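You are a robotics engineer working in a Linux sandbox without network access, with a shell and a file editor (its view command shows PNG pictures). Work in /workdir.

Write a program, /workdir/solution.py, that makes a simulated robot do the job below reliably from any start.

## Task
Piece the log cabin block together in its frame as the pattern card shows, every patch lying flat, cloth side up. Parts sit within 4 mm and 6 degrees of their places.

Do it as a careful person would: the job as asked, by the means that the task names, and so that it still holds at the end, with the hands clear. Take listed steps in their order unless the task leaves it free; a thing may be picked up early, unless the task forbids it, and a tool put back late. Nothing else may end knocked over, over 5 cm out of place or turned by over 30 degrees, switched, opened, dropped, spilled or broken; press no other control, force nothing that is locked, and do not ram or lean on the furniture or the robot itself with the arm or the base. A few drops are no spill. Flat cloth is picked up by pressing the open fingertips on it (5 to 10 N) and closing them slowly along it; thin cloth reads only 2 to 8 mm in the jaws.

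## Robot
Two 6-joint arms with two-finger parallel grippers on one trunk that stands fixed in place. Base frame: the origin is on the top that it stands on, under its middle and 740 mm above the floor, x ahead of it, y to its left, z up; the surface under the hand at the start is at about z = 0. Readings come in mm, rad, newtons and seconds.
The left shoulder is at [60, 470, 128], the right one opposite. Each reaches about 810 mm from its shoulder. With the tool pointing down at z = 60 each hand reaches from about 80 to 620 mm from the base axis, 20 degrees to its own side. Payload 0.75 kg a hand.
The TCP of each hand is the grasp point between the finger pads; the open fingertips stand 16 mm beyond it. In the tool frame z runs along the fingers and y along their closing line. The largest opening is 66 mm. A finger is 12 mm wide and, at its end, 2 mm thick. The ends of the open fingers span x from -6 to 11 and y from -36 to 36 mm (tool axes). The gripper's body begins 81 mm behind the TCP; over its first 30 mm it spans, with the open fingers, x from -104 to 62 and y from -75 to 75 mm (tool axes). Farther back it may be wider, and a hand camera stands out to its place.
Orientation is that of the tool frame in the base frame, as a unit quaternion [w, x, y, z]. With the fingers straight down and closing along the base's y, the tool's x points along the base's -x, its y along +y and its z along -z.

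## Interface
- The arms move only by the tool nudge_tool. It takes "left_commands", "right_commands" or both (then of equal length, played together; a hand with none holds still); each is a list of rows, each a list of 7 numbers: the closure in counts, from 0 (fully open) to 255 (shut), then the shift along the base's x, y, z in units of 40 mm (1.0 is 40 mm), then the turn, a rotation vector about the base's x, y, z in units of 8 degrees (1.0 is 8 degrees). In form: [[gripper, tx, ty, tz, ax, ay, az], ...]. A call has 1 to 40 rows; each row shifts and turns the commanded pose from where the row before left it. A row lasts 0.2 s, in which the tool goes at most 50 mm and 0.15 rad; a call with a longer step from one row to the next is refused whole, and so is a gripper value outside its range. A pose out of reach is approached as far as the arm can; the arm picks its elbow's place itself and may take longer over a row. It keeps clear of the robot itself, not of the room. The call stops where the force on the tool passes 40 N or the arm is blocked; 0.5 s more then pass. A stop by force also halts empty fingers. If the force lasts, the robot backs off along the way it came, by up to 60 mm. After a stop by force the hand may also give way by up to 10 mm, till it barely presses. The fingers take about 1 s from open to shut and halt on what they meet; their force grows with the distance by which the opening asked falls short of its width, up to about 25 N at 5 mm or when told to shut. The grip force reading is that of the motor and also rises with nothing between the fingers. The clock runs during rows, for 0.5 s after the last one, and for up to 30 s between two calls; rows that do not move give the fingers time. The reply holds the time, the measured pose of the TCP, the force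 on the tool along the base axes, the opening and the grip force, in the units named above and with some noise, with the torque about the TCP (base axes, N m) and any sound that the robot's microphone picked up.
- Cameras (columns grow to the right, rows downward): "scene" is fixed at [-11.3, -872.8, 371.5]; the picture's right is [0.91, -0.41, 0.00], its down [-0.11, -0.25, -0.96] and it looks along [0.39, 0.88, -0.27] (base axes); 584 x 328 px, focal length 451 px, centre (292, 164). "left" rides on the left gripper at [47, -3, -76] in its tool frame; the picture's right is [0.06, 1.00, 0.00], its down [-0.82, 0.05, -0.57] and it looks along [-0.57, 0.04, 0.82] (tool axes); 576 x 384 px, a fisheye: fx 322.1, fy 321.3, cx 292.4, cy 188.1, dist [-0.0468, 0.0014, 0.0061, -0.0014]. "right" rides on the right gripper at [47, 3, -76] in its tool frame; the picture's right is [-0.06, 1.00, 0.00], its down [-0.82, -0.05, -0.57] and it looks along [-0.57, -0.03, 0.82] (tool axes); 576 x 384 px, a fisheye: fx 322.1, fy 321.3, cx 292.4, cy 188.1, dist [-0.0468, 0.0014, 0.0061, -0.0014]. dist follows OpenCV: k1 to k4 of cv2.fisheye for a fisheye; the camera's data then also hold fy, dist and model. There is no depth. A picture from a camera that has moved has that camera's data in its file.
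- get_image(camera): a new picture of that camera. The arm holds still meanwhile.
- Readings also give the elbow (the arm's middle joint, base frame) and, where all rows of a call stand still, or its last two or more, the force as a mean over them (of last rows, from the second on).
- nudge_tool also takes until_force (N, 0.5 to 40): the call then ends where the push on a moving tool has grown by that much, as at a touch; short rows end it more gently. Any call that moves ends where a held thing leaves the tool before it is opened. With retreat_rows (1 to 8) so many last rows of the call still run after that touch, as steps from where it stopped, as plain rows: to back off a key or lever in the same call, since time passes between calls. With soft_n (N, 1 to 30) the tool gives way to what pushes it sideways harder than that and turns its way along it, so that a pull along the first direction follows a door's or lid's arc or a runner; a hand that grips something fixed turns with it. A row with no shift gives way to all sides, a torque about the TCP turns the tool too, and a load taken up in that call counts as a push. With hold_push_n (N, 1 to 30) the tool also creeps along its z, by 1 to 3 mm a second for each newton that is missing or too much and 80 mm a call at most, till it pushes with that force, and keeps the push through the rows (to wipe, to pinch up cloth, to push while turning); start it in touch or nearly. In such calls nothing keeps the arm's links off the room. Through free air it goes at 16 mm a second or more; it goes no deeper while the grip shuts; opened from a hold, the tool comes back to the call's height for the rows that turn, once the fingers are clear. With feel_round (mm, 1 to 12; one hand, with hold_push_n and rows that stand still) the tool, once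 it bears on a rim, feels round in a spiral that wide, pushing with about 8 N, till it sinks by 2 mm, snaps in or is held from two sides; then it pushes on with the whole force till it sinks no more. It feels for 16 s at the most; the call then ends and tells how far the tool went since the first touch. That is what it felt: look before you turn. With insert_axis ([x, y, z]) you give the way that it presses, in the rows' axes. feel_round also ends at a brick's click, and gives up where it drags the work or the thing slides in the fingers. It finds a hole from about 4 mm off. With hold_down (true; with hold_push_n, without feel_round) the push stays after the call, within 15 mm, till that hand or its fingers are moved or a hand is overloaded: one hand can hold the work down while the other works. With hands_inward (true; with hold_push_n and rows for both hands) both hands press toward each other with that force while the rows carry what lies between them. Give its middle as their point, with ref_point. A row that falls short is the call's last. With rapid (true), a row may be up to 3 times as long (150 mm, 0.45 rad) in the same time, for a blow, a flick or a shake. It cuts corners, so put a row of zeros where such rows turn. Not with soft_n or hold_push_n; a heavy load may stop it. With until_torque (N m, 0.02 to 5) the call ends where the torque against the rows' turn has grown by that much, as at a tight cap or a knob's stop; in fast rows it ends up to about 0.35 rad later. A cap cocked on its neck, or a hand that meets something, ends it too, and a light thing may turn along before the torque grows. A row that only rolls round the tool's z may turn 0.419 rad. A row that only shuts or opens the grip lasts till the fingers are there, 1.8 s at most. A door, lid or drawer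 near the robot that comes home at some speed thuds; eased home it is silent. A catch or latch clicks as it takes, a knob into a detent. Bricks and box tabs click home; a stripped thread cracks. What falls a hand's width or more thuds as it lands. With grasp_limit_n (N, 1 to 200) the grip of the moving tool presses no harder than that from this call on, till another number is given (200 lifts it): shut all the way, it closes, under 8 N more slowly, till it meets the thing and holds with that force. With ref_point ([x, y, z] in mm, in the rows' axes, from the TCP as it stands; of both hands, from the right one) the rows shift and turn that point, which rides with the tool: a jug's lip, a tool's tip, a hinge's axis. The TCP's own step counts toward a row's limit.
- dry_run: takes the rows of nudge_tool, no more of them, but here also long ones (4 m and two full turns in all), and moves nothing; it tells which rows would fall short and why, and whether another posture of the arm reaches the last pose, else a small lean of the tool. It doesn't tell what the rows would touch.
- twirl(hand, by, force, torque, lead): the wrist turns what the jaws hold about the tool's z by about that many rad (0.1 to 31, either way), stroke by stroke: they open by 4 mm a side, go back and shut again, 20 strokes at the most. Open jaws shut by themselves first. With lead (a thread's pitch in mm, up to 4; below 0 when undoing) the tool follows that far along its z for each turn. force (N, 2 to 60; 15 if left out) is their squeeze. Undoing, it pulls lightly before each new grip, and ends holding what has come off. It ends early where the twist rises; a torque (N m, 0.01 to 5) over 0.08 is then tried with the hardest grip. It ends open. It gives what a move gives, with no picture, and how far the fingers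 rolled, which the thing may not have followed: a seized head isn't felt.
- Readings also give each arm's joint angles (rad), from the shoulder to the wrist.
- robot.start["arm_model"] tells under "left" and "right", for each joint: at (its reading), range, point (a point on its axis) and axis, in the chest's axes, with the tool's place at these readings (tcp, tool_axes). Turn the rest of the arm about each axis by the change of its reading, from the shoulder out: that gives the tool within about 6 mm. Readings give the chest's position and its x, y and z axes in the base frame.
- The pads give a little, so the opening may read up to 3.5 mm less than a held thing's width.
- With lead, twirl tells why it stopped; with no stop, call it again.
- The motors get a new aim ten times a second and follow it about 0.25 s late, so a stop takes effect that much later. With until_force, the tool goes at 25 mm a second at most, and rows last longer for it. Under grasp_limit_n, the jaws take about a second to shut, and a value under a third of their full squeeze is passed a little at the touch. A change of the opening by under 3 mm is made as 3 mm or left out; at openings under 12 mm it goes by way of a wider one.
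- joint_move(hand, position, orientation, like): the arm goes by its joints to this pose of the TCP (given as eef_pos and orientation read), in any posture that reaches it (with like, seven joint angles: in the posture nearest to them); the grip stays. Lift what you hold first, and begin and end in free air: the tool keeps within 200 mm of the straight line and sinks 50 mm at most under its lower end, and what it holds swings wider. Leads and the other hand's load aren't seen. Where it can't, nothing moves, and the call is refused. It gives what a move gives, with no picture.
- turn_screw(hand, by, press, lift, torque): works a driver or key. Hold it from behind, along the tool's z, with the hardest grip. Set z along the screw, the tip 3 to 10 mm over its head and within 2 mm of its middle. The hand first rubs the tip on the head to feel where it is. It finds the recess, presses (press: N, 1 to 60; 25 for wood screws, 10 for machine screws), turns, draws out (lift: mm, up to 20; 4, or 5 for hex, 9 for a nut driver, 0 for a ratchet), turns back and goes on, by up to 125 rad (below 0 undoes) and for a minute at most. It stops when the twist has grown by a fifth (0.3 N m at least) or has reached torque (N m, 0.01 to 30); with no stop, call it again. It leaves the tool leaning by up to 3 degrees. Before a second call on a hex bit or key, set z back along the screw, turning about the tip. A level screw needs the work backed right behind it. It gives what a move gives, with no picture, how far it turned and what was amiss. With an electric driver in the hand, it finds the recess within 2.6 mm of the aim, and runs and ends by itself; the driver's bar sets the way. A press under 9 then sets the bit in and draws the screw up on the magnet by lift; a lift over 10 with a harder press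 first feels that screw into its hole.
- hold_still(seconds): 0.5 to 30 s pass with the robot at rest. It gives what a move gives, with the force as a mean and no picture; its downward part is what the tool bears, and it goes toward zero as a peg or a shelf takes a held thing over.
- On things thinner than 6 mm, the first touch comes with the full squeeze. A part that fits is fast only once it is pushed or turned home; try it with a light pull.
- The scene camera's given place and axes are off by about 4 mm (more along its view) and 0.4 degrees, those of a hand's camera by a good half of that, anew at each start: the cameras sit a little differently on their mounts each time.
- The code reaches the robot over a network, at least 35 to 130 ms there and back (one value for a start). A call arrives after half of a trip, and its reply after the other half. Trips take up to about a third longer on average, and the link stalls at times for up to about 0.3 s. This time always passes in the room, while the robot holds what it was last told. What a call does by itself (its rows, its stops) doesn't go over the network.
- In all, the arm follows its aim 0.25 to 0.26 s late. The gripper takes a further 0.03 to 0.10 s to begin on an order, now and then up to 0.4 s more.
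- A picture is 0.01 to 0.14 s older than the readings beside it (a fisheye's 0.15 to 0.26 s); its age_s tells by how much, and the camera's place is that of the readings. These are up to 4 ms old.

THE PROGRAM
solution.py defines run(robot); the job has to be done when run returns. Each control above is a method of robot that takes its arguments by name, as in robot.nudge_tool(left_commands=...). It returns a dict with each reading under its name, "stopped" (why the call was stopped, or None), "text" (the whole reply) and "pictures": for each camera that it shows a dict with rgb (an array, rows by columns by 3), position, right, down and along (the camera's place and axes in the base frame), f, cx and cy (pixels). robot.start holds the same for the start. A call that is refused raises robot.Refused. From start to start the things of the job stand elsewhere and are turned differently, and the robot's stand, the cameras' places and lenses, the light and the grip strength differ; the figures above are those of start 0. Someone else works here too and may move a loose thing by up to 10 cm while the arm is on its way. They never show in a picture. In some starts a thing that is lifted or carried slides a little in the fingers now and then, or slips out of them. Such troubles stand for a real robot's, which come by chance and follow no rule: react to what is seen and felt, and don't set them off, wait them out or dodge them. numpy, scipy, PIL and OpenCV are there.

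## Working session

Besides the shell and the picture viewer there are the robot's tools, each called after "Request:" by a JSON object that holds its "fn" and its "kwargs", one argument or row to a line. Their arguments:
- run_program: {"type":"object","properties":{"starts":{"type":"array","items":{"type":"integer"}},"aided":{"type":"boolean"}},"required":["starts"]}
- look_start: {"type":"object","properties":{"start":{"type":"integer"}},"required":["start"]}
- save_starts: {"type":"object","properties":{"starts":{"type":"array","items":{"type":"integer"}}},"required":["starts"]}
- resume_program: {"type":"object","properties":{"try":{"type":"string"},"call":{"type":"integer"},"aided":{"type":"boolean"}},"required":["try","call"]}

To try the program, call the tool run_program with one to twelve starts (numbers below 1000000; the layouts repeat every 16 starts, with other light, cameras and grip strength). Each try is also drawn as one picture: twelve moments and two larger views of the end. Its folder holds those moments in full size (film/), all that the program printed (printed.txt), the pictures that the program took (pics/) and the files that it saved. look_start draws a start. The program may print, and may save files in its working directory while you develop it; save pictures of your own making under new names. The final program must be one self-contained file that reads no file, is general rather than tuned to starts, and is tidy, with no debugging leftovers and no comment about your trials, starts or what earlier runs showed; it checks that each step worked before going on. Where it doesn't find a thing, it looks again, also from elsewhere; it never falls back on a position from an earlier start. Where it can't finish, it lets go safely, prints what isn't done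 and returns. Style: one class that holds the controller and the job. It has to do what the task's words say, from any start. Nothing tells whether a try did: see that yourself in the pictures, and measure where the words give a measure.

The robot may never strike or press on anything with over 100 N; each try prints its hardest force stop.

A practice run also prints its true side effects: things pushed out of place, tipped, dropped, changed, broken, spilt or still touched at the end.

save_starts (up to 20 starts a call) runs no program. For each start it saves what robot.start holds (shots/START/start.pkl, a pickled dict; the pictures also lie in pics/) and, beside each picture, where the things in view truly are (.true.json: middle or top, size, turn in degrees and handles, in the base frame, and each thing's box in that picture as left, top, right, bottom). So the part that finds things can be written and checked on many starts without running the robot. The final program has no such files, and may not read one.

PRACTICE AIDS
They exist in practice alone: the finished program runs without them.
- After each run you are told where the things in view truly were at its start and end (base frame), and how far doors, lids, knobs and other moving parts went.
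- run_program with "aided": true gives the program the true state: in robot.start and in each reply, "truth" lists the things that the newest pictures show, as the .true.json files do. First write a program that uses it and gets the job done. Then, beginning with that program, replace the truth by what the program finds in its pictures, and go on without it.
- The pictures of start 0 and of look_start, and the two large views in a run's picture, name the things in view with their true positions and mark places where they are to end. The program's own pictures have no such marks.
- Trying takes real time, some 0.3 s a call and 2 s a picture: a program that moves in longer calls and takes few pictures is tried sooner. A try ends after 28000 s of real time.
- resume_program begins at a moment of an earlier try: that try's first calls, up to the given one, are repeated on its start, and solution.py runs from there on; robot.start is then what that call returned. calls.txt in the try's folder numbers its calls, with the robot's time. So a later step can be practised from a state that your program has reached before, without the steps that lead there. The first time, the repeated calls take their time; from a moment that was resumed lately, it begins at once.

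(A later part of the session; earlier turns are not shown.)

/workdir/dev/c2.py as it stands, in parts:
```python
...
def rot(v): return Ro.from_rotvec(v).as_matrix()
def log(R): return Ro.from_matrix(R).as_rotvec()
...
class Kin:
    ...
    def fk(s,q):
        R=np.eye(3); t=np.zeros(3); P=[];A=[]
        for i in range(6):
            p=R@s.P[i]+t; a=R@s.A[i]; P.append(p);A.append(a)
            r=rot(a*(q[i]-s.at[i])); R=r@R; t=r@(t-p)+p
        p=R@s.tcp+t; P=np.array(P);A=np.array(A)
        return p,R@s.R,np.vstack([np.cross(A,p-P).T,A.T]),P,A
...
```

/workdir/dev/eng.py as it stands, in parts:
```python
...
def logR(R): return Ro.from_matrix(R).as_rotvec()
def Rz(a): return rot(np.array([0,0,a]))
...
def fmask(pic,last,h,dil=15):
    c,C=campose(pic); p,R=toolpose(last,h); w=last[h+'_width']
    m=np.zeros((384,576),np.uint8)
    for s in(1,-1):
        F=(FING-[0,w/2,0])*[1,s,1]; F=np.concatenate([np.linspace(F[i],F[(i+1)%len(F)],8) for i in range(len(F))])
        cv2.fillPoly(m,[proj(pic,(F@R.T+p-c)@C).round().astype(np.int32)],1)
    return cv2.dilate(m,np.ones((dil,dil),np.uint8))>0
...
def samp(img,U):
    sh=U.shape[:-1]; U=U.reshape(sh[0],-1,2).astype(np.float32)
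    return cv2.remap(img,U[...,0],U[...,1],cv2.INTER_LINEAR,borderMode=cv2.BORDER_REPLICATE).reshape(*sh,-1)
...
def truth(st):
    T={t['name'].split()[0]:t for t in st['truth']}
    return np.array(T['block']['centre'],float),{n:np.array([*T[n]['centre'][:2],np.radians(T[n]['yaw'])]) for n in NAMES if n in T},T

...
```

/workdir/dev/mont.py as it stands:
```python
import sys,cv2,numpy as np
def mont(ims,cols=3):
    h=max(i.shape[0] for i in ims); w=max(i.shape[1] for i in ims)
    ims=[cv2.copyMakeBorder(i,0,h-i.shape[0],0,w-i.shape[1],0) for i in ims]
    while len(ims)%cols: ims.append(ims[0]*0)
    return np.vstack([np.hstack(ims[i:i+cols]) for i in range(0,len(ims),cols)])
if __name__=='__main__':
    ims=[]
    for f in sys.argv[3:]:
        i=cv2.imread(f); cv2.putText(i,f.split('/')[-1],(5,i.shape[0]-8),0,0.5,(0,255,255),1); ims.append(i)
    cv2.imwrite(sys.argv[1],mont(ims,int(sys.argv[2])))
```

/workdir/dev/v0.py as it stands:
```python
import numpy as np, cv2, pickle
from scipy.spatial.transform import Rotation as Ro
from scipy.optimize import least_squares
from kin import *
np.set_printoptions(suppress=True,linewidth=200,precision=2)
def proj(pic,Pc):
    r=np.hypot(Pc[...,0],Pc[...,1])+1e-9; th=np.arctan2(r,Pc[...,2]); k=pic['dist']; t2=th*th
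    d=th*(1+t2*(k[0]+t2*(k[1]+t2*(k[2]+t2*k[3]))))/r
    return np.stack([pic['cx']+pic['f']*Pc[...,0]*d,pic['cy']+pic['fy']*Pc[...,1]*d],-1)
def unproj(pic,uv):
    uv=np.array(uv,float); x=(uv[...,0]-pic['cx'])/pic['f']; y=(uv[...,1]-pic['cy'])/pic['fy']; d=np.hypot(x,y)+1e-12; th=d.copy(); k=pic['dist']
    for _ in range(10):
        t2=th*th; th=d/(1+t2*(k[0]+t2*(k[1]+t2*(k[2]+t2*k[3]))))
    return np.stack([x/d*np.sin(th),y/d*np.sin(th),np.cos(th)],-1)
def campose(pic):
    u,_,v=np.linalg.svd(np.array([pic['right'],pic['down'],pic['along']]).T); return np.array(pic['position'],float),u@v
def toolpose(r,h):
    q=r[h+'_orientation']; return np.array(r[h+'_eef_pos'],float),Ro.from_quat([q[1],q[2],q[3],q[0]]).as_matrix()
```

```bash
cd /workdir/dev && cat > t8.py <<'EOF'
from eng import *
import importlib.util,sys
src=open('c2.py').read(); ns={}; exec(src,ns); Kin2=ns['Kin']; np.set_printoptions(precision=2)
MOUNT={'left':(np.array([47.1,-2.75,-76.5]),rot([-0.4900,-0.4617,1.4604])),'right':(np.array([47.0,2.8,-75.2]),rot([-0.4687,-0.4983,1.5754]))}
def torques(K,q):
    p,R,J,P,A=K.fk(q); pts=[(0.8,(P[1]+P[2])/2,2),(0.4,P[2],2),(0.5,(P[2]+P[4])/2,3),(0.9,P[4]+R[:,2]*80,5),(0.15,p+R@[47,0,-76],6)]; t=np.zeros(6)
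    for m,c,n in pts:
        for j in range(n): t[j]+=A[j]@np.cross(c-P[j],[0,0,-9.81*m])/1000
    return t
data=[]
for s in(0,1,5,9):
    L=pickle.load(open(f'../runs/004_start{s}/log.pkl','rb')); cams,cov=pickle.load(open(f'camsb{s}.pkl','rb')); i=0; D={'left':[],'right':[]}; prev={};dirn={h:np.zeros(6) for h in D}
    for k,a,r in L:
        if k=='move':
            h=a['h']
            if h in prev: dirn[h]=np.clip(dirn[h]+(a['q']-prev[h])/0.003,-1,1)
            prev[h]=a['q']
        if k=='pic': D[a['h']].append((a['q'],cams[i],cov[i],dirn[a['h']].copy(),a['qc'],a['tag'])); i+=1
    for h in D: data.append((s,h,Kin2(L[0][2],h),D[h]))
def model(K,h,q,dr,qc,v):
    t=torques(K,q); qq=q+v['off']+v['comp']*t+v['back']*dr+v['gain']*(q-[0,0.3,0.8,0,1.5,0])+v['sin']*np.sin(q)+v['cos']*np.cos(q)
    p,R,J,P,A=K.fk(qq); p=p+v['len'][0]*(P[2]-P[1])/306+v['len'][1]*(P[4]-P[2])/300
    c=p+R@(MOUNT[h][0]+v['mt']); C=R@rot(v['mr'])@MOUNT[h][1]; Rb=rot(v['br']); return Rb@(c-K.P[1])+K.P[1]+v['bt'],Rb@C
SIG=dict(off=[.04]*6,comp=[0,.01,.01,.02,.02,.02],back=[.01]*6,gain=[.02]*6,sin=[.02]*6,cos=[.02]*6,len=[3,3],mt=[3]*3,mr=[.008]*3,br=[.02]*3,bt=[5]*3)
def fit(keys,show=False):
    tot=[]
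    for s,h,K,D in data:
        def unpack(x):
            v={k:np.zeros(len(a)) for k,a in SIG.items()}; i=0
            for k in keys: n=len(SIG[k]); v[k]=x[i:i+n]*SIG[k]; i+=n
            return v
        def errs(x):
            v=unpack(x); E=[]
            for q,cam,cov,dr,qc,tag in D:
                c,C=model(K,h,q,dr,qc,v); E.append(np.r_[cam[0]-c,logR(cam[1]@C.T)])
            return np.array(E)
        Ws=[np.linalg.cholesky(np.linalg.inv(4*d[2]+np.diag([.3**2]*3+[.001**2]*3))).T for d in D]
        x=least_squares(lambda x:np.r_[np.concatenate([W@e for W,e in zip(Ws,errs(x))]),x],np.zeros(sum(len(SIG[k]) for k in keys)),max_nfev=5).x
        E=errs(x); tot.append(E)
        if show:
            print(s,h,'rms',np.sqrt((E**2).mean(0))*[1,1,1,1e3,1e3,1e3]); v=unpack(x); print('    ',' '.join(k+str(v[k]*(1 if k in('mt','bt','len') else 1e3)) for k in keys))
    E=np.concatenate(tot); print(keys,np.sqrt((E**2).mean(0))*[1,1,1,1e3,1e3,1e3])
if __name__=='__main__':
  np.set_printoptions(precision=1)
  b=['off','mt','mr']
  fit(b,True)
  for ex in (['comp'],['back'],['gain'],['br','bt'],['len']): fit(b+ex)
  fit(b+['comp','back'],True)
  fit(b+['comp','back','br','bt'],True)
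EOF
time python3 t8.py
```

```text
0 left rms [1.3 1.  0.6 1.9 3.5 1.6]
     off[  8.8  20.4 -29.2 -45.1  37.3  27.8] mt[ 0.2  0.1 -3.1] mr[ 0.3 -1.1 -1.1]
0 right rms [0.8 1.1 0.7 1.7 1.9 1.3]
     off[ -0.  -13.6  18.1  17.1 -28.6 -13.8] mt[-1.   0.   0.8] mr[-2.2  0.3 -0.6]
1 left rms [0.8 0.9 0.4 1.8 2.4 1.2]
     off[  1.6 -14.3  17.7  16.6 -29.2 -11.2] mt[-0.7 -3.2  2.9] mr[ 3.8 -3.6  1.5]
1 right rms [1.  0.9 0.5 2.6 2.8 1.7]
     off[ 18.6  -7.8  17.3 -21.9 -38.   53.9] mt[1.8 0.9 2.1] mr[-1.1 -0.1  1.9]
5 left rms [0.8 0.9 0.3 2.8 3.  1.9]
     off[ 33.9   7.   -4.3 -70.6 -27.6  70.5] mt[ 1.4 -2.3 -0.2] mr[ 5.3 -1.9 -2.1]
5 right rms [0.7 0.7 0.4 1.9 2.7 1.4]
     off[-10.8   8.3 -13.2  13.5  29.6 -25.3] mt[-1.8  0.3  0.9] mr[ 3.  -3.4 -1.2]
9 left rms [1.3 0.9 0.6 2.6 4.  1.4]
     off[  8.2  -1.3   0.6  -7.1 -15.1 -25.6] mt[2.1 0.3 0.5] mr[ 1.  -0.6  0.9]
9 right rms [1.  0.8 0.5 1.8 2.8 2. ]
     off[ 16.9  -1.2   6.  -29.  -24.2  61.7] mt[-0.   0.6 -1. ] mr[-2.2 -0.7  2.3]
['off', 'mt', 'mr'] [1.  0.9 0.5 2.2 2.9 1.6]
['off', 'mt', 'mr', 'comp'] [1.  0.9 0.4 2.3 3.  1.5]
['off', 'mt', 'mr', 'back'] [1.  0.9 0.5 2.2 2.8 1.6]
['off', 'mt', 'mr', 'gain'] [0.8 0.7 0.4 2.2 2.8 1.7]
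['off', 'mt', 'mr', 'br', 'bt'] [0.6 0.4 0.3 1.4 2.  1.2]
['off', 'mt', 'mr', 'len'] [0.8 0.6 0.4 2.  2.6 1.5]
0 left rms [1.2 0.9 0.3 2.2 3.6 1.4]
     off[  8.7  32.8 -31.8 -45.   36.5  28.3] mt[ 0.2 -0.1 -4.1] mr[-0.3 -1.6 -1.1] comp[-0.  -1.1  0.5 -7.2 -2.1 -0.2] back[-0.  -0.2  0.5  0.1  0.2 -0.3]
0 right rms [0.8 1.  0.4 2.  2.2 1.2]
     off[ -0.2 -28.2  16.5  17.1 -26.4 -14. ] mt[-0.9  0.1  2.2] mr[-2.3  1.2 -0.6] comp[0.  1.4 0.2 5.6 4.7 0.1] back[ 0.4 -0.1 -0.4 -0.3  0.1  0.2]
1 left rms [0.9 0.8 0.4 1.6 2.9 1. ]
     off[  1.5 -24.2  13.7  15.7 -27.  -11.3] mt[-0.8 -3.3  4.6] mr[ 4.3 -2.6  1.6] comp[-0.   0.7  1.  19.   1.9  0.3] back[-0.   0.  -0.2  0.1 -0.1 -0.1]
1 right rms [0.9 0.9 0.5 2.8 2.7 1.7]
     off[ 18.6 -11.7   7.9 -22.2 -37.3  53.9] mt[1.8 0.8 2.5] mr[-1.   0.5  1.9] comp[ 0.   0.4  2.5  5.  -0.2 -0.3] back[ 0.2  0.5  0.2 -0.1  0.5 -0. ]
5 left rms [0.8 0.9 0.3 2.8 2.9 1.9]
     off[ 33.9   6.1  -4.5 -70.6 -27.4  70.4] mt[ 1.4 -2.2 -0.2] mr[ 5.3 -2.  -2.1] comp[-0.   0.1  0.1  0.5 -2.4 -0.6] back[0.  0.  0.4 0.1 0.2 0. ]
5 right rms [0.7 0.7 0.4 1.8 2.6 1.4]
     off[-10.8   9.7 -17.4  13.5  29.2 -25.4] mt[-1.8  0.3  0.6] mr[ 3.  -3.5 -1.2] comp[-0.  -0.1  1.2 -1.2 -2.5 -0.1] back[ 0.1 -0.2 -0.3  0.3 -0.4  0.2]
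9 left rms [1.2 0.9 0.4 3.  3.8 1.2]
     off[  8.1  -9.7   6.5  -6.9 -14.7 -26. ] mt[2.1 0.4 1.2] mr[ 1.4 -0.1  0.9] comp[-0.   0.8 -1.4  3.9  3.2 -0. ] back[-0.1 -0.  -0.2 -0.6 -0.   0.5]
9 right rms [1.  0.8 0.4 2.  2.6 1.9]
     off[ 17.1  -6.    0.4 -29.2 -24.1  62.1] mt[-0.   0.6 -0.8] mr[-2.2 -0.2  2.3] comp[-0.   0.5  1.5  2.7  1.4  1.1] back[-0.3 -0.1 -0.6  0.5 -0.1 -0.5]
['off', 'mt', 'mr', 'comp', 'back'] [1.  0.9 0.4 2.3 3.  1.5]
0 left rms [0.5 0.4 0.3 1.2 2.  1.3]
     off[ 10.5   0.2 -12.5 -46.4  34.   32.3] mt[ 0.5 -0.2 -3.1] mr[ 0.  -2.6 -1.2] comp[-0.   0.1  0.7 -2.2 -1.3 -0.5] back[-0.  -0.2  0.1 -0.   0.2  0. ] br[ 3.8  4.4 -2.6] bt[ 4.  -2.2 -1.2]
0 right rms [0.4 0.3 0.3 1.1 1.3 0.8]
     off[ -1.3   7.   -6.1  15.7 -21.9 -15.2] mt[-1.4  0.1 -0.3] mr[-2.1  1.8 -0.7] comp[-0.   0.   0.5 -0.1  0.1 -0. ] back[-0.1 -0.1 -0.3 -0.3 -0.1 -0.2] br[ 6.6 -2.8 -0.3] bt[-3.2 -2.6 -0.8]
1 left rms [0.4 0.2 0.3 0.8 1.7 0.9]
     off[ -1.7   0.7  -3.9  13.4 -20.7 -15.5] mt[-1.1 -2.9  1.2] mr[ 3.4 -1.3  1.6] comp[ 0.  -0.  -0.6 -0.7 -0.7 -0.1] back[-0.1  0.  -0.  -0.3 -0.1 -0.2] br[-3.9  3.   0.4] bt[-4.   1.6 -2.3]
1 right rms [0.7 0.5 0.2 1.8 2.4 1.2]
     off[  6.9  11.8   5.3 -17.7 -33.5  43.9] mt[1.9 0.5 1. ] mr[-0.3  0.5  1.6] comp[-0.  -0.  -1.2  1.5 -0.  -0.1] back[-0.1  0.2  0.2 -0.1  0.3 -0.2] br[  4.5 -10.1   1.7] bt[-5.2 -0.2 -1.2]
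5 left rms [0.6 0.5 0.2 1.7 1.9 1.5]
     off[ 16.4   7.8  -3.2 -68.1 -28.5  58.1] mt[ 1.6 -1.9 -1.4] mr[ 3.7 -2.2 -1.7] comp[-0.  -0.1 -0.5 -2.1 -1.5 -0.6] back[ 0.   0.   0.4 -0.1  0.5 -0.1] br[ 1.5 -2.3 -4.1] bt[-6.1 -2.9 -1.2]
5 right rms [0.6 0.4 0.3 1.  1.8 1. ]
     off[ -2.1   5.4 -13.4  11.3  29.5 -17.7] mt[-1.7  0.5  0.4] mr[ 2.3 -3.3 -0.9] comp[-0.   0.2  1.4  0.3 -1.3 -0.1] back[ 0.  -0.2 -0.4  0.1 -0.2  0.1] br[ 4.   0.5 -0.5] bt[ 4.2 -0.7 -1.2]
9 left rms [0.9 0.4 0.4 1.2 3.1 1. ]
     off[ -1.2  15.3 -11.7  -6.6 -12.5 -34.7] mt[1.9 0.7 0.3] mr[0.4 1.3 1.1] comp[ 0.   0.1  0.5  4.6  2.8 -0. ] back[-0.3  0.  -0.  -0.7  0.   0. ] br[-9.8 -6.1  0.3] bt[-5.7 -1.1 -0.3]
9 right rms [0.4 0.3 0.2 1.3 1.  1.6]
     off[  7.1  12.5  -4.9 -25.3 -20.5  54.4] mt[-0.4  0.3 -2.2] mr[-2.3  0.8  2.1] comp[-0.  -0.1  0.1  0.3 -1.1  0.9] back[-0.4  0.  -0.2 -0.  -0.2 -0.4] br[ 4.5 -7.9  1.8] bt[-4.2  0.6 -1.6]
['off', 'mt', 'mr', 'comp', 'back', 'br', 'bt'] [0.6 0.4 0.3 1.3 2.  1.2]
real	1m45.129s
user	1m44.863s
sys	0m0.123s
```

```bash
cd /workdir/dev && cat > t9.py <<'EOF'
from eng import *
ims=[]
for s in(0,5,9):
    L=pickle.load(open(f'../runs/004_start{s}/log.pkl','rb'))
    for h in('left','right'):
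        I=np.median([r['pictures'][h]['rgb'] for k,a,r in L if k=='pic' and a['h']==h],0)
        I=(255*(I/255)**0.6).astype(np.uint8)[...,::-1]
        ims.append(cv2.resize(np.hstack([I[100:190,145:215],I[100:190,375:445]]),None,fx=4,fy=4,interpolation=cv2.INTER_CUBIC))
cv2.imwrite('../pics/a.png',mont(ims,2))
L=pickle.load(open(f'../runs/003_start0/log.pkl','rb'))
cv2.imwrite('../pics/b.png',mont([(255*(r['pictures']['left']['rgb'][...,::-1]/255)**0.7).astype(np.uint8) for k,a,r in L if k=='pic' and a['last']['left_width']<60],2))
EOF
python3 t9.py
```

```text
(no output)
```

View /workdir/pics/a.png

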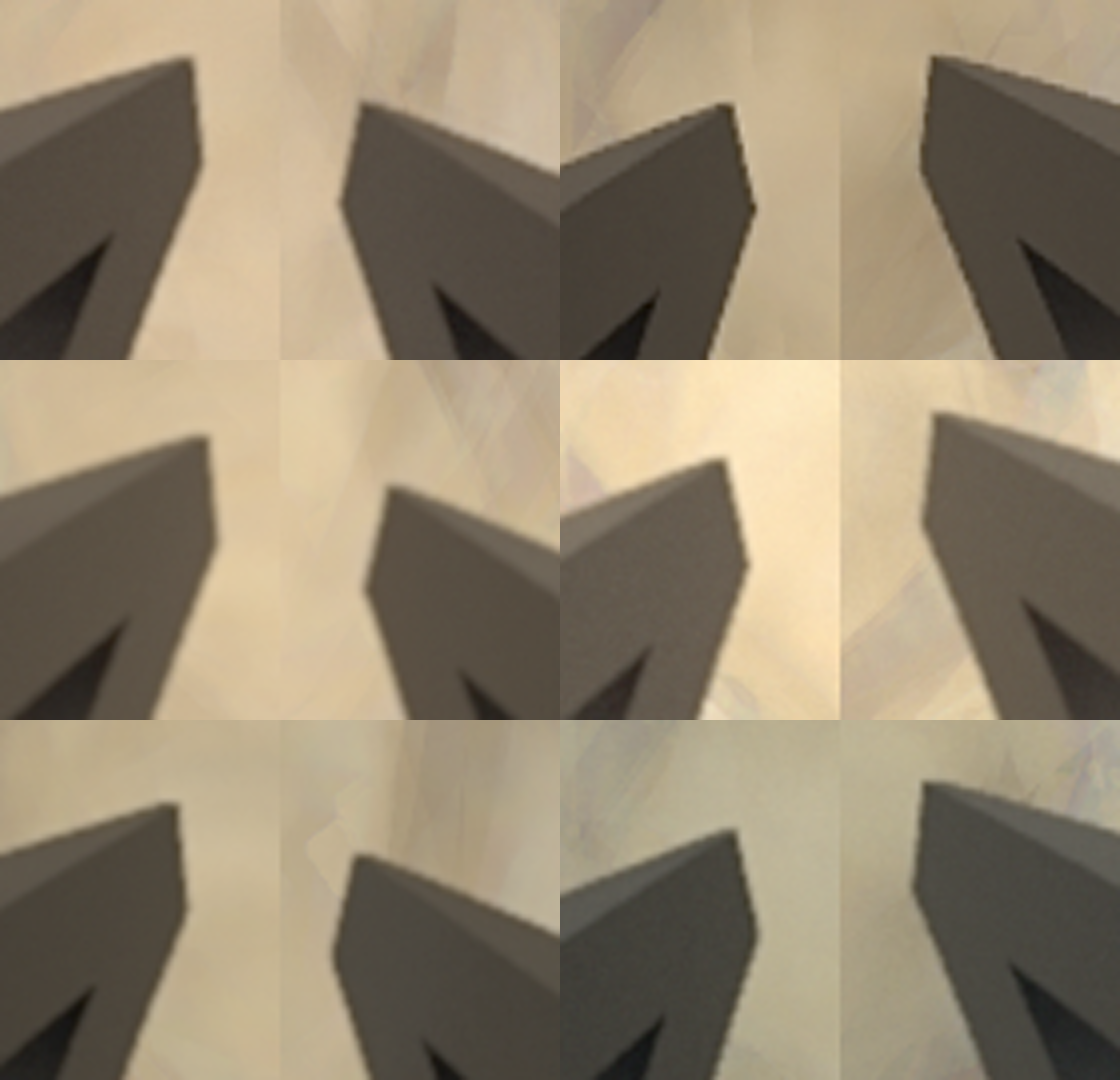

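View /workdir/pics/b.png

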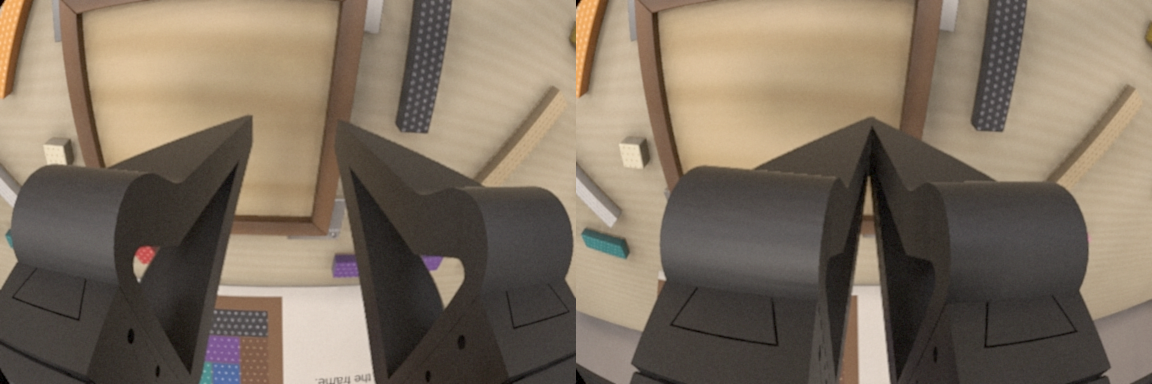

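```bash
cd /workdir/dev && cat > t10.py <<'EOF'
from eng import *
MOUNT={'left':(np.array([47.1,-2.75,-76.5]),rot([-0.4900,-0.4617,1.4604])),'right':(np.array([47.0,2.8,-75.2]),rot([-0.4687,-0.4983,1.5754]))}
def tip(G,w):
    O=np.array([G[0]+G[3],8.*G[4],G[2]-17]); A0=np.array([G[0],G[6],G[2]]); A=np.array([G[0],0,G[2]]); B=np.array([G[1],0,G[2]]); Fp=np.array([G[1]+G[5],0,G[2]-20])
    X=[];T=[]
    for s in(1,-1):
        for a,b in((O,A0),(A,B),(B,Fp)):
            for t in np.linspace(0.2,0.8,6): X.append((a+(b-a)*t+[0,w/2,0])*[1,s,1]); T.append((b-a)*[1,s,1]*s/np.linalg.norm(b-a))
    return np.array(X),np.array(T)
G=np.array([8.5,-1.2,16.5,4.4,1,-5,0.8]); S=[]
for s in range(16):
    st=pickle.load(open(f'../shots/{s}/start.pkl','rb'))
    for h in('left','right'): S.append([h,st['pictures'][h],st['pictures'][h]['rgb'],65.9,np.zeros(6)])
for s in(0,1,5,9):
    L=pickle.load(open(f'../runs/004_start{s}/log.pkl','rb'))
    for h in('left','right'): P=[r['pictures'][h] for k,a,r in L if k=='pic' and a['h']==h]; S.append([h,P[0],np.median([p['rgb'] for p in P],0),65.9,np.zeros(6)])
def pr(h,pic,v,X): return proj(pic,(X-MOUNT[h][0]-v[:3])@rot(v[3:])@MOUNT[h][1])
for it,R in enumerate([12,6,3,3,3]):
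    obs=[]
    for h,pic,im,w,v in S:
        X,T=tip(G,w); u=pr(h,pic,v,X); t=pr(h,pic,v,X+T)-u; n=np.stack([-t[:,1],t[:,0]],1); n/=np.linalg.norm(n,axis=1)[:,None]
        o=np.arange(-R-3,R+4.); p=samp(cv2.GaussianBlur(im.astype(np.float32),(0,0),.6),u[:,None]+n[:,None]*o[:,None]).mean(-1); g=gaussian_filter1d(p,0.8,axis=1,order=1)
        if it==0 and not obs: sg=np.sign(g.sum())
        g=g*sg; j=g[:,3:-3].argmax(1)+3; i=np.arange(len(j)); a,b,c=g[i,j-1],g[i,j],g[i,j+1]
        obs.append((u+n*(o[j]+np.clip(.5*(a-c)/(a+c-2*b-1e-9),-1,1))[:,None],n,(b>8)))
    def res(v,G,i):
        h,pic,im,w,_=S[i]; u,n,ok=obs[i]; return np.r_[((pr(h,pic,v,tip(G,w)[0])-u)*n).sum(1)*ok/0.3,v[:3]/2,v[3:]/0.004]
    for i in range(len(S)): S[i][4]=least_squares(res,S[i][4],args=(G,i),loss='soft_l1',x_scale=[1,1,1,.01,.01,.01]).x
    if it>0:
        from scipy.sparse import lil_matrix
        sp=lil_matrix((42*len(S),7+6*len(S))); sp[:,:7]=1
        for i in range(len(S)): sp[42*i:42*i+42,7+6*i:13+6*i]=1
        x=least_squares(lambda x:np.concatenate([res(x[7+6*i:13+6*i]*[1,1,1,.01,.01,.01],x[:7],i) for i in range(len(S))]),np.r_[G,np.concatenate([s[4]/[1,1,1,.01,.01,.01] for s in S])],loss='soft_l1',jac_sparsity=sp,max_nfev=15)
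        G=x.x[:7]
        for i in range(len(S)): S[i][4]=x.x[7+6*i:13+6*i]*[1,1,1,.01,.01,.01]
        print(G,np.median(np.abs(x.fun))*0.3,sg)
V=np.array([s[4] for s in S])*[1,1,1,1e3,1e3,1e3]; print(V[:32:2].mean(0),V[1:32:2].mean(0),V[:32].std(0)); print(V[32:]); print(V[[0,1,2,3,10,11,18,19]])
EOF
time python3 t10.py
```

```text
[ 9.1  -1.08 15.89  3.92  0.73 -3.26  0.72] 0.07581026189009957 1.0
[ 8.95 -1.11 15.67  3.85  0.86 -3.39  1.08] 0.06940289529600252 1.0
[ 9.04 -1.11 15.64  3.68  0.91 -3.4   0.82] 0.0669643168224284 1.0
[ 9.02 -1.11 15.63  3.74  0.89 -3.4   0.85] 0.07002283339986927 1.0
[-0.2   0.1   0.39  0.39 -0.16 -4.06] [ 0.18 -0.05 -0.84 -2.28  0.09  1.31] [1.53 1.29 2.43 4.85 1.34 6.83]
[[ 0.33 -0.26 -1.99  0.28 -0.38  1.06]
 [-1.12 -0.34  0.32 -1.99 -0.28  0.75]
 [-1.26 -2.27  2.71  9.4  -0.14 -0.81]
 [ 1.71  0.01  1.86 -1.57  0.93  0.45]
 [ 1.02 -1.58  0.3   6.31  0.35 -0.11]
 [-1.83 -0.11  1.28  0.62 -0.64 -2.39]
 [ 1.86  0.4   0.08  1.65  1.08 -6.34]
 [-0.16 -0.2  -0.74 -3.28 -0.44  2.26]]
[[ 0.32 -0.28 -1.95  0.27 -0.41  0.76]
 [-1.13 -0.35  0.32 -2.02 -0.13  0.55]
 [-1.26 -2.32  2.72  8.83 -0.16 -0.97]
 [ 1.68  0.1   1.84 -1.1   1.47  1.13]
 [ 0.95 -1.56  0.18  6.66  1.55 -0.2 ]
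 [-1.78 -0.03  1.28  1.29 -1.07 -2.32]
 [ 1.93  0.33  0.08  1.05  0.42 -6.69]
 [-0.29 -0.08 -0.87 -2.9   1.    3.52]]
real	0m18.273s
user	0m18.239s
sys	0m0.192s
```

```bash
cd /workdir/dev && cat > t11.py <<'EOF'
from t8 import *
np.set_printoptions(precision=2)
L=pickle.load(open(f'../runs/004_start0/log.pkl','rb'))
a=[a for k,a,r in L if k=='pic'][0]; print({k:v for k,v in a['last'].items() if k.startswith('left') or k in('t','stopped')}); print(a['last']['text'][:600]); print(L[0][2]['arm_model']['left'])
E=[]
rows=[]
for s in(0,1,5,9):
    L=pickle.load(open(f'../runs/004_start{s}/log.pkl','rb')); K={h:Kin2(L[0][2],h) for h in('left','right')}; prev={}
    for k,a,r in L:
        if k=='pic':
            h=a['h']; c,C=campose(r['pictures'][h]); p,R=toolpose(a['last'],h); E.append(np.r_[c-p-R@MOUNT[h][0],1e3*logR(C@(R@MOUNT[h][1]).T)])
        if k=='move':
            h=a['h']
            if h in prev:
                p,R,J,P,A=K[h].fk(a['q']); u=np.cross(A[1],[0,0,1]); 
                rows.append((s,h=='right',a['q']-a['qc'],a['q']-prev[h],torques(K[h],a['q']),np.linalg.norm(P[4]-P[1]),[(P[2]-P[1])@u,(P[4]-P[2])@u,(p-P[4])@u]))
            prev[h]=a['q']
print(np.mean(E,0),np.std(E,0))
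for j in range(6):
  for s in(0,1,5,9):
    R=[r for r in rows if r[0]==s and abs(r[3][j])>0.03]
    y=np.array([r[2][j] for r in R])*1e3; t=np.array([r[4][j] for r in R]); sg=np.sign([r[3][j] for r in R]); X=np.c_[t*0+1,t,-sg,-sg*np.abs(t)]
    b=np.linalg.lstsq(X,y,rcond=None)[0]; print(j,s,len(R),b,np.std(y-X@b).round(2),'t',t.min().round(2),t.max().round(2))
EOF
python3 t11.py
```

```text
{'stopped': None, 't': 19.6, 'left_eef_pos': [319.1, -17.8, 227.8], 'left_orientation': [0.074, 0.922, -0.316, 0.213], 'left_contact_force': [-0.4, -1.8, -0.8], 'left_wrist_torque': [0.08, 0.03, 0.02], 'left_width': 65.9, 'left_finger_force': 0.0, 'left_joint angles': [1.159, 0.412, 0.0, 1.066, -0.222, 1.262, -2.62], 'left_elbow': [130.0, 310.0, 378.9], "left joints allow a turn about the tool's z of": [0.349, -5.585]}
t: 19.6
left_eef_pos: [319.1, -17.8, 227.8]
left_orientation: [0.074, 0.922, -0.316, 0.213]
left_contact_force: [-0.4, -1.8, -0.8]
left_wrist_torque: [0.08, 0.03, 0.02]
left_width: 65.9
left_finger_force: 0.0
left_joint angles: [1.159, 0.412, 0.0, 1.066, -0.222, 1.262, -2.62]
left_elbow: [130.0, 310.0, 378.9]
right_eef_pos: [278.4, -430.5, 300.2]
right_orientation: [0.005, -0.171, 0.985, 0.0]
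right_contact_force: [1.1, -0.3, 1.2]
right_wrist_torque: [0.0, 0.05, 0.0]
right_width: 65.9
right_finger_force: 0.0
right_joint angles: [0.18, -0.429, 0.0, 1.749, 0.0, 1.812, -0.166]
right_elbow: [-9.8, 
{'at': [0.97477, 0.65066, 0.0, 0.65747, 0.00105, 1.84987, 0.96604], 'range': [[-3.05433, 3.05433], [-1.81514, 1.22173], [0.0, 0.0], [0.03491, 3.10669], [-3.05433, 3.05433], [-1.8326, 2.19911], [-3.05433, 3.05433]], 'point': [[60.0, 470.0, -48.0], [60.0, 470.0, 0.0], [60.0, 470.0, 0.0], [188.6, 280.4, 202.7], [297.0, 120.6, 254.6], [351.2, 40.7, 280.6], [350.2, 42.0, 175.9]], 'axis': [[0.0, 0.0, -1.0], [0.8276, 0.5614, 0.0], [0.0, 0.0, 0.0], [0.8276, 0.5614, 0.0], [-0.5421, 0.7992, -0.2597], [0.8277, 0.5611, -0.0011], [0.0101, -0.013, 0.9999]], 'slides': [False, False, False, False, False, False, False], 'tcp': [349.3, 43.3, 80.9], 'tool_axes': [[-0.9999, 0.0081, 0.0094], [0.0082, 0.9999, 0.0129], [-0.0093, 0.013, -0.9999]]}
[ 0.1  -0.08  0.02 -0.48 -0.38 -0.25] [0.31 0.3  0.21 1.1  0.95 0.88]
0 0 37 [0.44 0.   3.25 0.  ] 2.84 t 0.0 0.0
0 1 33 [-1.84  0.    2.7   0.  ] 2.08 t 0.0 0.0
0 5 33 [-0.86  0.    3.21  0.  ] 2.48 t 0.0 0.0
0 9 38 [0.75 0.   2.22 0.  ] 2.1 t 0.0 0.0
1 0 37 [2.09 2.02 2.38 1.63] 7.28 t 1.89 10.13
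1 1 39 [3.   2.21 6.53 0.85] 10.36 t 1.9 10.26
1 5 40 [-26.88   5.75  33.08  -2.34] 10.87 t 1.96 10.07
1 9 41 [-15.07   4.5   18.33  -0.19] 9.52 t 1.91 10.2
2 0 44 [ 71.69 -22.73  -5.26   2.47] 17.38 t 3.59 4.24
2 1 52 [159.37 -45.84 -37.73  11.36] 17.25 t 3.42 4.18
2 5 51 [-33.68   1.83 -60.6   16.28] 20.91 t 3.54 4.23
2 9 45 [ 58.54 -21.   -39.59  10.82] 18.99 t 3.58 4.23
3 0 36 [ 0.61 24.76  1.47  0.53] 2.98 t -0.4 0.46
3 1 30 [ 2.59  4.26  3.28 -1.58] 3.62 t -0.31 0.46
3 5 35 [ 0.89 22.49  2.6  -9.39] 3.75 t -0.45 0.37
3 9 36 [ 0.7  15.2   2.3  -1.92] 2.88 t -0.4 0.46
4 0 45 [24.58 15.24  2.3   4.05] 13.44 t -0.19 0.42
4 1 49 [19.34 56.3  -4.58 31.58] 12.29 t -0.39 0.36
4 5 49 [28.01  1.61  1.03 22.41] 12.99 t -0.26 0.41
4 9 45 [ 25.27  51.83   0.54 -21.85] 8.93 t -0.19 0.41
5 0 39 [   -3.8   2238.38     4.87 -2849.9 ] 8.85 t -0.0 0.0
5 1 36 [   -5.04 -2665.6      5.92 -7514.33] 6.71 t -0.0 0.0
5 5 38 [  -4.8  8095.94    5.48 -544.86] 8.03 t -0.0 0.0
5 9 39 [   -3.93   568.34     7.69 -9319.9 ] 7.6 t -0.0 0.0
```

```bash
cd /workdir/dev && cat > t12.py <<'EOF'
from t8 import *
np.set_printoptions(precision=1)
for s in(0,1,5,9):
    L=pickle.load(open(f'../runs/004_start{s}/log.pkl','rb'))
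    for h in('left','right'):
        K=Kin2(L[0][2],h); M=[a for k,a,r in L if k=='move' and a['h']==h]; A=[];y=[];meta=[]
        for a0,a in zip(M,M[1:]):
            d=a['q']-a0['q']; t=torques(K,a['q']); p,R,J,P,_=K.fk(a['qc']); Ji=np.linalg.inv(J); reach=np.linalg.norm(P[4]-P[1])
            for j in range(6):
                if abs(d[j])>0.02:
                    row=np.zeros(21); row[:6]=Ji[j]*1e3; row[3:6]*=1e-3; row[6+j]=-np.sign(d[j]); 
                    if 0<j<5: row[11+j]=t[j]
                    if j in(1,2): row[15+j]=-np.sign(d[j])*t[j]*(j==1)
                    A.append(row); y.append((a['q']-a['qc'])[j]*1e3); meta.append((j,reach))
        A=np.array(A);y=np.array(y);meta=np.array(meta); w=np.ones(len(y))
        for _ in range(10):
            b=np.linalg.lstsq(A*w[:,None],y*w,rcond=None)[0]; r=y-A@b; w=1/np.sqrt(1+(r/3)**2)
        print(s,h,'off',b[:6],'H',b[6:12],'k',b[12:16],'Ht',b[16:17],'res',np.array([r[meta[:,0]==j].std() for j in range(6)]),'near',np.array([r[(meta[:,0]==j)&(meta[:,1]<570)].std() for j in range(6)]))
EOF
python3 t12.py; cat e4.py; head -c 1500 ../runs/004_start0/printed.txt
```

```text
0 left off [ 0.3  0.7 14.4 -5.8 -0.5 14.1] H [ 4.1  0.4  5.2  2.2  2.  23.3] k [ 3.2  1.3 20.9 21. ] Ht [1.6] res [ 1.8  5.2  9.8  3.2  7.7 13.5] near [ 1.4  5.1 10.1  2.7  8.  14.9]
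0 right off [-0.6  0.6  4.3  0.7 -0.6  1.1] H [3.  0.6 7.9 2.  3.4 3. ] k [ 2.2  2.8 21.2  4. ] Ht [1.8] res [1.4 2.3 5.2 1.8 4.  2.5] near [1.5 1.6 3.9 1.8 3.9 2.7]
1 left off [  1.1  -0.5  11.7 -12.9  -4.7  -5.8] H [3.1 0.6 4.5 6.9 1.2 4.1] k [  2.7   2.1 -45.1 118.5] Ht [1.6] res [ 2.4 10.  18.1  6.7 10.2  5.5] near [ 2.4  6.7 10.6  8.5  9.3  5.1]
1 right off [ 1.9  1.4  2.7  2.4 -0.1  1.7] H [2.9 3.1 8.5 2.2 2.5 1.1] k [2.1 3.3 7.9 2.2] Ht [1.3] res [2.4 1.7 3.7 2.3 4.1 3.8] near [2.5 1.7 3.8 2.3 4.2 3.9]
5 left off [ 2.  -1.7 11.8 -9.6 -2.9  8.8] H [ 2.7  0.9 14.3  1.4  8.7 17.4] k [ 2.4  4.7 31.  30.8] Ht [2.1] res [ 2.4  7.2 12.5  3.8  9.3  9.6] near [2.  5.2 7.6 4.1 8.7 8.9]
5 right off [ 1.3  0.9  5.1  1.6 -1.4  2.9] H [ 3.2 -2.7  8.7  2.   5.6  2.9] k [ 2.   3.1 24.5 21. ] Ht [2.1] res [2.4 2.5 5.7 4.  4.7 3. ] near [2.3 2.4 5.2 4.6 4.4 3.4]
9 left off [ 1.2 -1.6 12.4 -9.4 -5.5  1.9] H [ 2.5 -0.1  8.4  2.7  2.2 10.8] k [ 2.6  4.8 17.2 20.6] Ht [1.8] res [1.8 4.  8.2 2.6 6.5 4.9] near [2.1 3.2 8.2 3.  7.  5.7]
9 right off [ 0.6  2.3  8.3  4.2 -2.8  6.4] H [ 1.7 -0.4 10.5  0.7  2.5  1.3] k [ 2.3  4.2 19.1 28.8] Ht [2.] res [2.1 3.9 9.7 3.3 4.9 3.2] near [1.9 3.  7.8 3.2 4.8 3.3]
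def run(robot):
    x=X(robot); rs=np.random.RandomState(1); h='left'; K=x.K[h]
    HH=np.array([3.5,16,5.5,2.5,4,2.3])*1e-3
    try:
        x.go('right',x.K['right'].aik(np.array([280,-430,300.]),tool(20)))
        for P0,R in ((np.array([340,30,80.]),tool(-90,5)),(np.array([380,20,80.]),tool(0,10))):
          q0=K.aik(P0,R); x.go(h,q0); c=x.q(h)-x.qc[h]
          for var in(0,0,1,2,3):
            E=[];C=[]
            for i in range(14):
                p=P0+np.r_[rs.uniform(-2,2,2),0]; qd=K.ik(p,R,q0); q=x.q(h); d=qd-q
                sg=np.clip(d/0.7e-3,-1,1); qc=qd-c+sg*HH; qa=x.qc[h]
                path=[(qa+qc)/2,qc]
                if var==1: path+=[qc+[0,0,0,0,0,0.024],qc]
                if var==2: path+=[qc-np.sign(d[1])*np.array([0,.012,0,0,0,0]),qc]
                if var==3: path+=[qc+[0,0,0,0,0,0.024],qc-[0,0,0,0,0,0.024],qc]
                x.play(h,path,still=0); q1=x.q(h)
                seen=q1-qc+sg*HH; C.append(np.r_[seen*1e3,sg]); c=c+0.4*(seen-c)
                a,B=K.fk(q1)[:2]; E.append(np.r_[a-p,log(B@R.T)*1e3])
            E=np.array(E); C=np.array(C); print(var,'rms',np.sqrt((E**2).mean(0)),'c sd',C[:,:6].std(0),'dh',np.array([-np.polyfit(C[:,6+j],C[:,j],1)[0] for j in range(6)]))
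    finally: x.save()
r far t 2.6 d [-466.2 -304.7  325.6   -0.1  -36.4 -813.4] e [ 1.8 -8.1  2.2 -0.2 -3.7  5.3] lag [  5.7  17.  -15.8  -0.6  17.    8.1] xyz [-1.   0.2  1.2]
l far t 6.2 d [ -795.  -1069.1  1089.8    -1.4   -36.1 -1136. ] e [ -7.1 -17.5   6.4   1.5  -4.   -5.9] lag [ -3.6  19.  -38.9   6.8  33.5  -9.5] xyz [-2.7  1.8  2. ]
l far t 17.2 d [  986.3   848.3  -682.1  -224.1  -551.5 -2444.8] e [  8.3  24.4 -10.3  -0.9  17.2  -0.2] lag [ -3.4  13.4 -35.2   6.9  50.7  -9.8] xyz [ -3.4  -2.6 -10.8]
l     t 18.4 d [ -8.3 -24.4  10.3   0.9 -17.2   0.2] e [  1.5  -0.    1.7 -11.1   3.3  -6.9] lag [  6.1  43.3 -47.4  -3.3  54.  -16.4] xyz [ 0.9  1.3 -0.4]
l     t 19.6 d [-1.5  0.  -1.7 11.1 -3.3  6.9] e [-0.7 -0.8 -0.3  0.7  0.7 -0.1] lag [  5.4  42.6 -35.5  -2.9  54.7 -17.9] xyz [0.2 0.3 0.5]
l     t 20.9 d [  0.2 -16.7  28.   -1.2 -10.7   2. ] e [-2.3  0.8 -1.6 -0.1 -0.9  2.9] lag [  3.3  44.1 -49.    6.8  53.8 -15. ] xyz [1.3 0.1 0.3]
l     t 22.1 d [ 2.3 -0.8  1.6  0.1  0.9 -2.9] e [ 2.5 -0.2 -0.9 -6.8 -1.9  1.8] lag [ -0.9  43.1 -49.9   0.1  52.8  -8. ] xyz [ 0.1 -0.6  0.9]
l     t 23.8 d [ -2.5  -2.7  45.7   3.5 -38.8   8.1] e [-1.7 -3.3  3.8  3.4 -1.2 -0.9] lag [  3.7  40.9 -46.2   0.6  52.7 -16. ] xyz [-0.1  0.8  0.3]
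l far t 25.7 d [ -64.5  -64.7  338.3   -6.5 -233.3   47.3] e [ -1.  -15.3  15.9  -0.6  -2.5  -5.3] lag [  2.7  25.6 -30.3   6.2  50.2 -21.3] xyz [-1.3  3.6  2.3]
l far t 28.6 d [-156.6  473.7 -646.9  278.8  576.4  288.4] e [-0.5 10.4 -4.9 -1.5  1.2 11.4] lag [  2.2   8
```

```bash
cd /workdir/dev && cat > t13.py <<'EOF'
from eng import *
from scipy.optimize import minimize
out=[]
for s in(0,1,5,9):
    L=pickle.load(open(f'../runs/004_start{s}/log.pkl','rb')); F,pcs,T=truth(L[0][2]); cams=pickle.load(open(f'camsb{s}.pkl','rb'))[0]
    P=[(r['pictures'][a['h']],fmask(r['pictures'][a['h']],a['last'],a['h'])) for k,a,r in L if k=='pic']; c=np.array(T['pattern']['centre']); yaw=np.radians(T['pattern']['yaw']+90)
    def views(v,step=3):
        a,b=np.meshgrid(np.arange(225,-225,-step),np.arange(320,-30,-step)); X=np.stack([v[0]+b*np.cos(v[1]),a,b*np.sin(v[1])],-1)@Rz(yaw).T+[c[0],c[1],0]; V=[]
        for (pic,m),cam in zip(P,cams):
            Pc=(X-cam[0])@cam[1]; U=proj(pic,Pc).astype(np.float32); ok=(cv2.remap(m.astype(np.uint8),U[...,0],U[...,1],0,borderValue=1)==0)&(Pc[...,2]>0)
            if ok.mean()>0.05: I=cv2.remap(pic['rgb'],U[...,0],U[...,1],1).astype(np.float32); I[~ok]=np.nan; V.append(I)
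        return np.array(V)
    def cost(v):
        V=views([v[0],v[1]/100],6)[:,:-7,3:-3]; V=V/V.sum(-1,keepdims=True).clip(30); return np.nanmean(np.abs(V-np.nanmean(V,0)))
    r=minimize(cost,[-85,105],method='Nelder-Mead',options=dict(xatol=0.2,fatol=1e-4,initial_simplex=[[-85,105],[-75,105],[-85,110]])); print(s,r.x[0],np.degrees(r.x[1]/100),r.fun,T['pattern'])
    out.append(np.nan_to_num(np.nanmedian(views([r.x[0],r.x[1]/100],0.625*1.0),0)).astype(np.uint8)[...,::-1])
cv2.imwrite('../pics/a.png',mont(out,2))
EOF
time python3 -W ignore t13.py
```

```text
0 -96.435546875 61.89930515706558 0.0027485117316246033 {'name': 'pattern card', 'centre': [676.0, 16.0, 133.0], 'size': [420.0, 193.0, 265.0], 'yaw': -90.0, 'tilt': 0, 'foot_top_z': [0.0, 265.0]}
1 -95.75546264648438 62.24225715151892 0.002990427892655134 {'name': 'pattern card', 'centre': [675.0, -101.0, 133.0], 'size': [420.0, 193.0, 265.0], 'yaw': -94.0, 'tilt': 0, 'foot_top_z': [0.0, 265.0]}
5 -95.69727897644043 62.75036175406534 0.004064557608217001 {'name': 'pattern card', 'centre': [641.0, 29.0, 133.0], 'size': [420.0, 193.0, 265.0], 'yaw': -95.0, 'tilt': 0, 'foot_top_z': [0.0, 265.0]}
9 -96.55323028564453 61.24680352527592 0.006350970361381769 {'name': 'pattern card', 'centre': [671.0, 86.0, 133.0], 'size': [420.0, 193.0, 265.0], 'yaw': -95.0, 'tilt': 0, 'foot_top_z': [0.0, 265.0]}
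real	0m16.734s
user	0m14.197s
sys	0m2.832s
```

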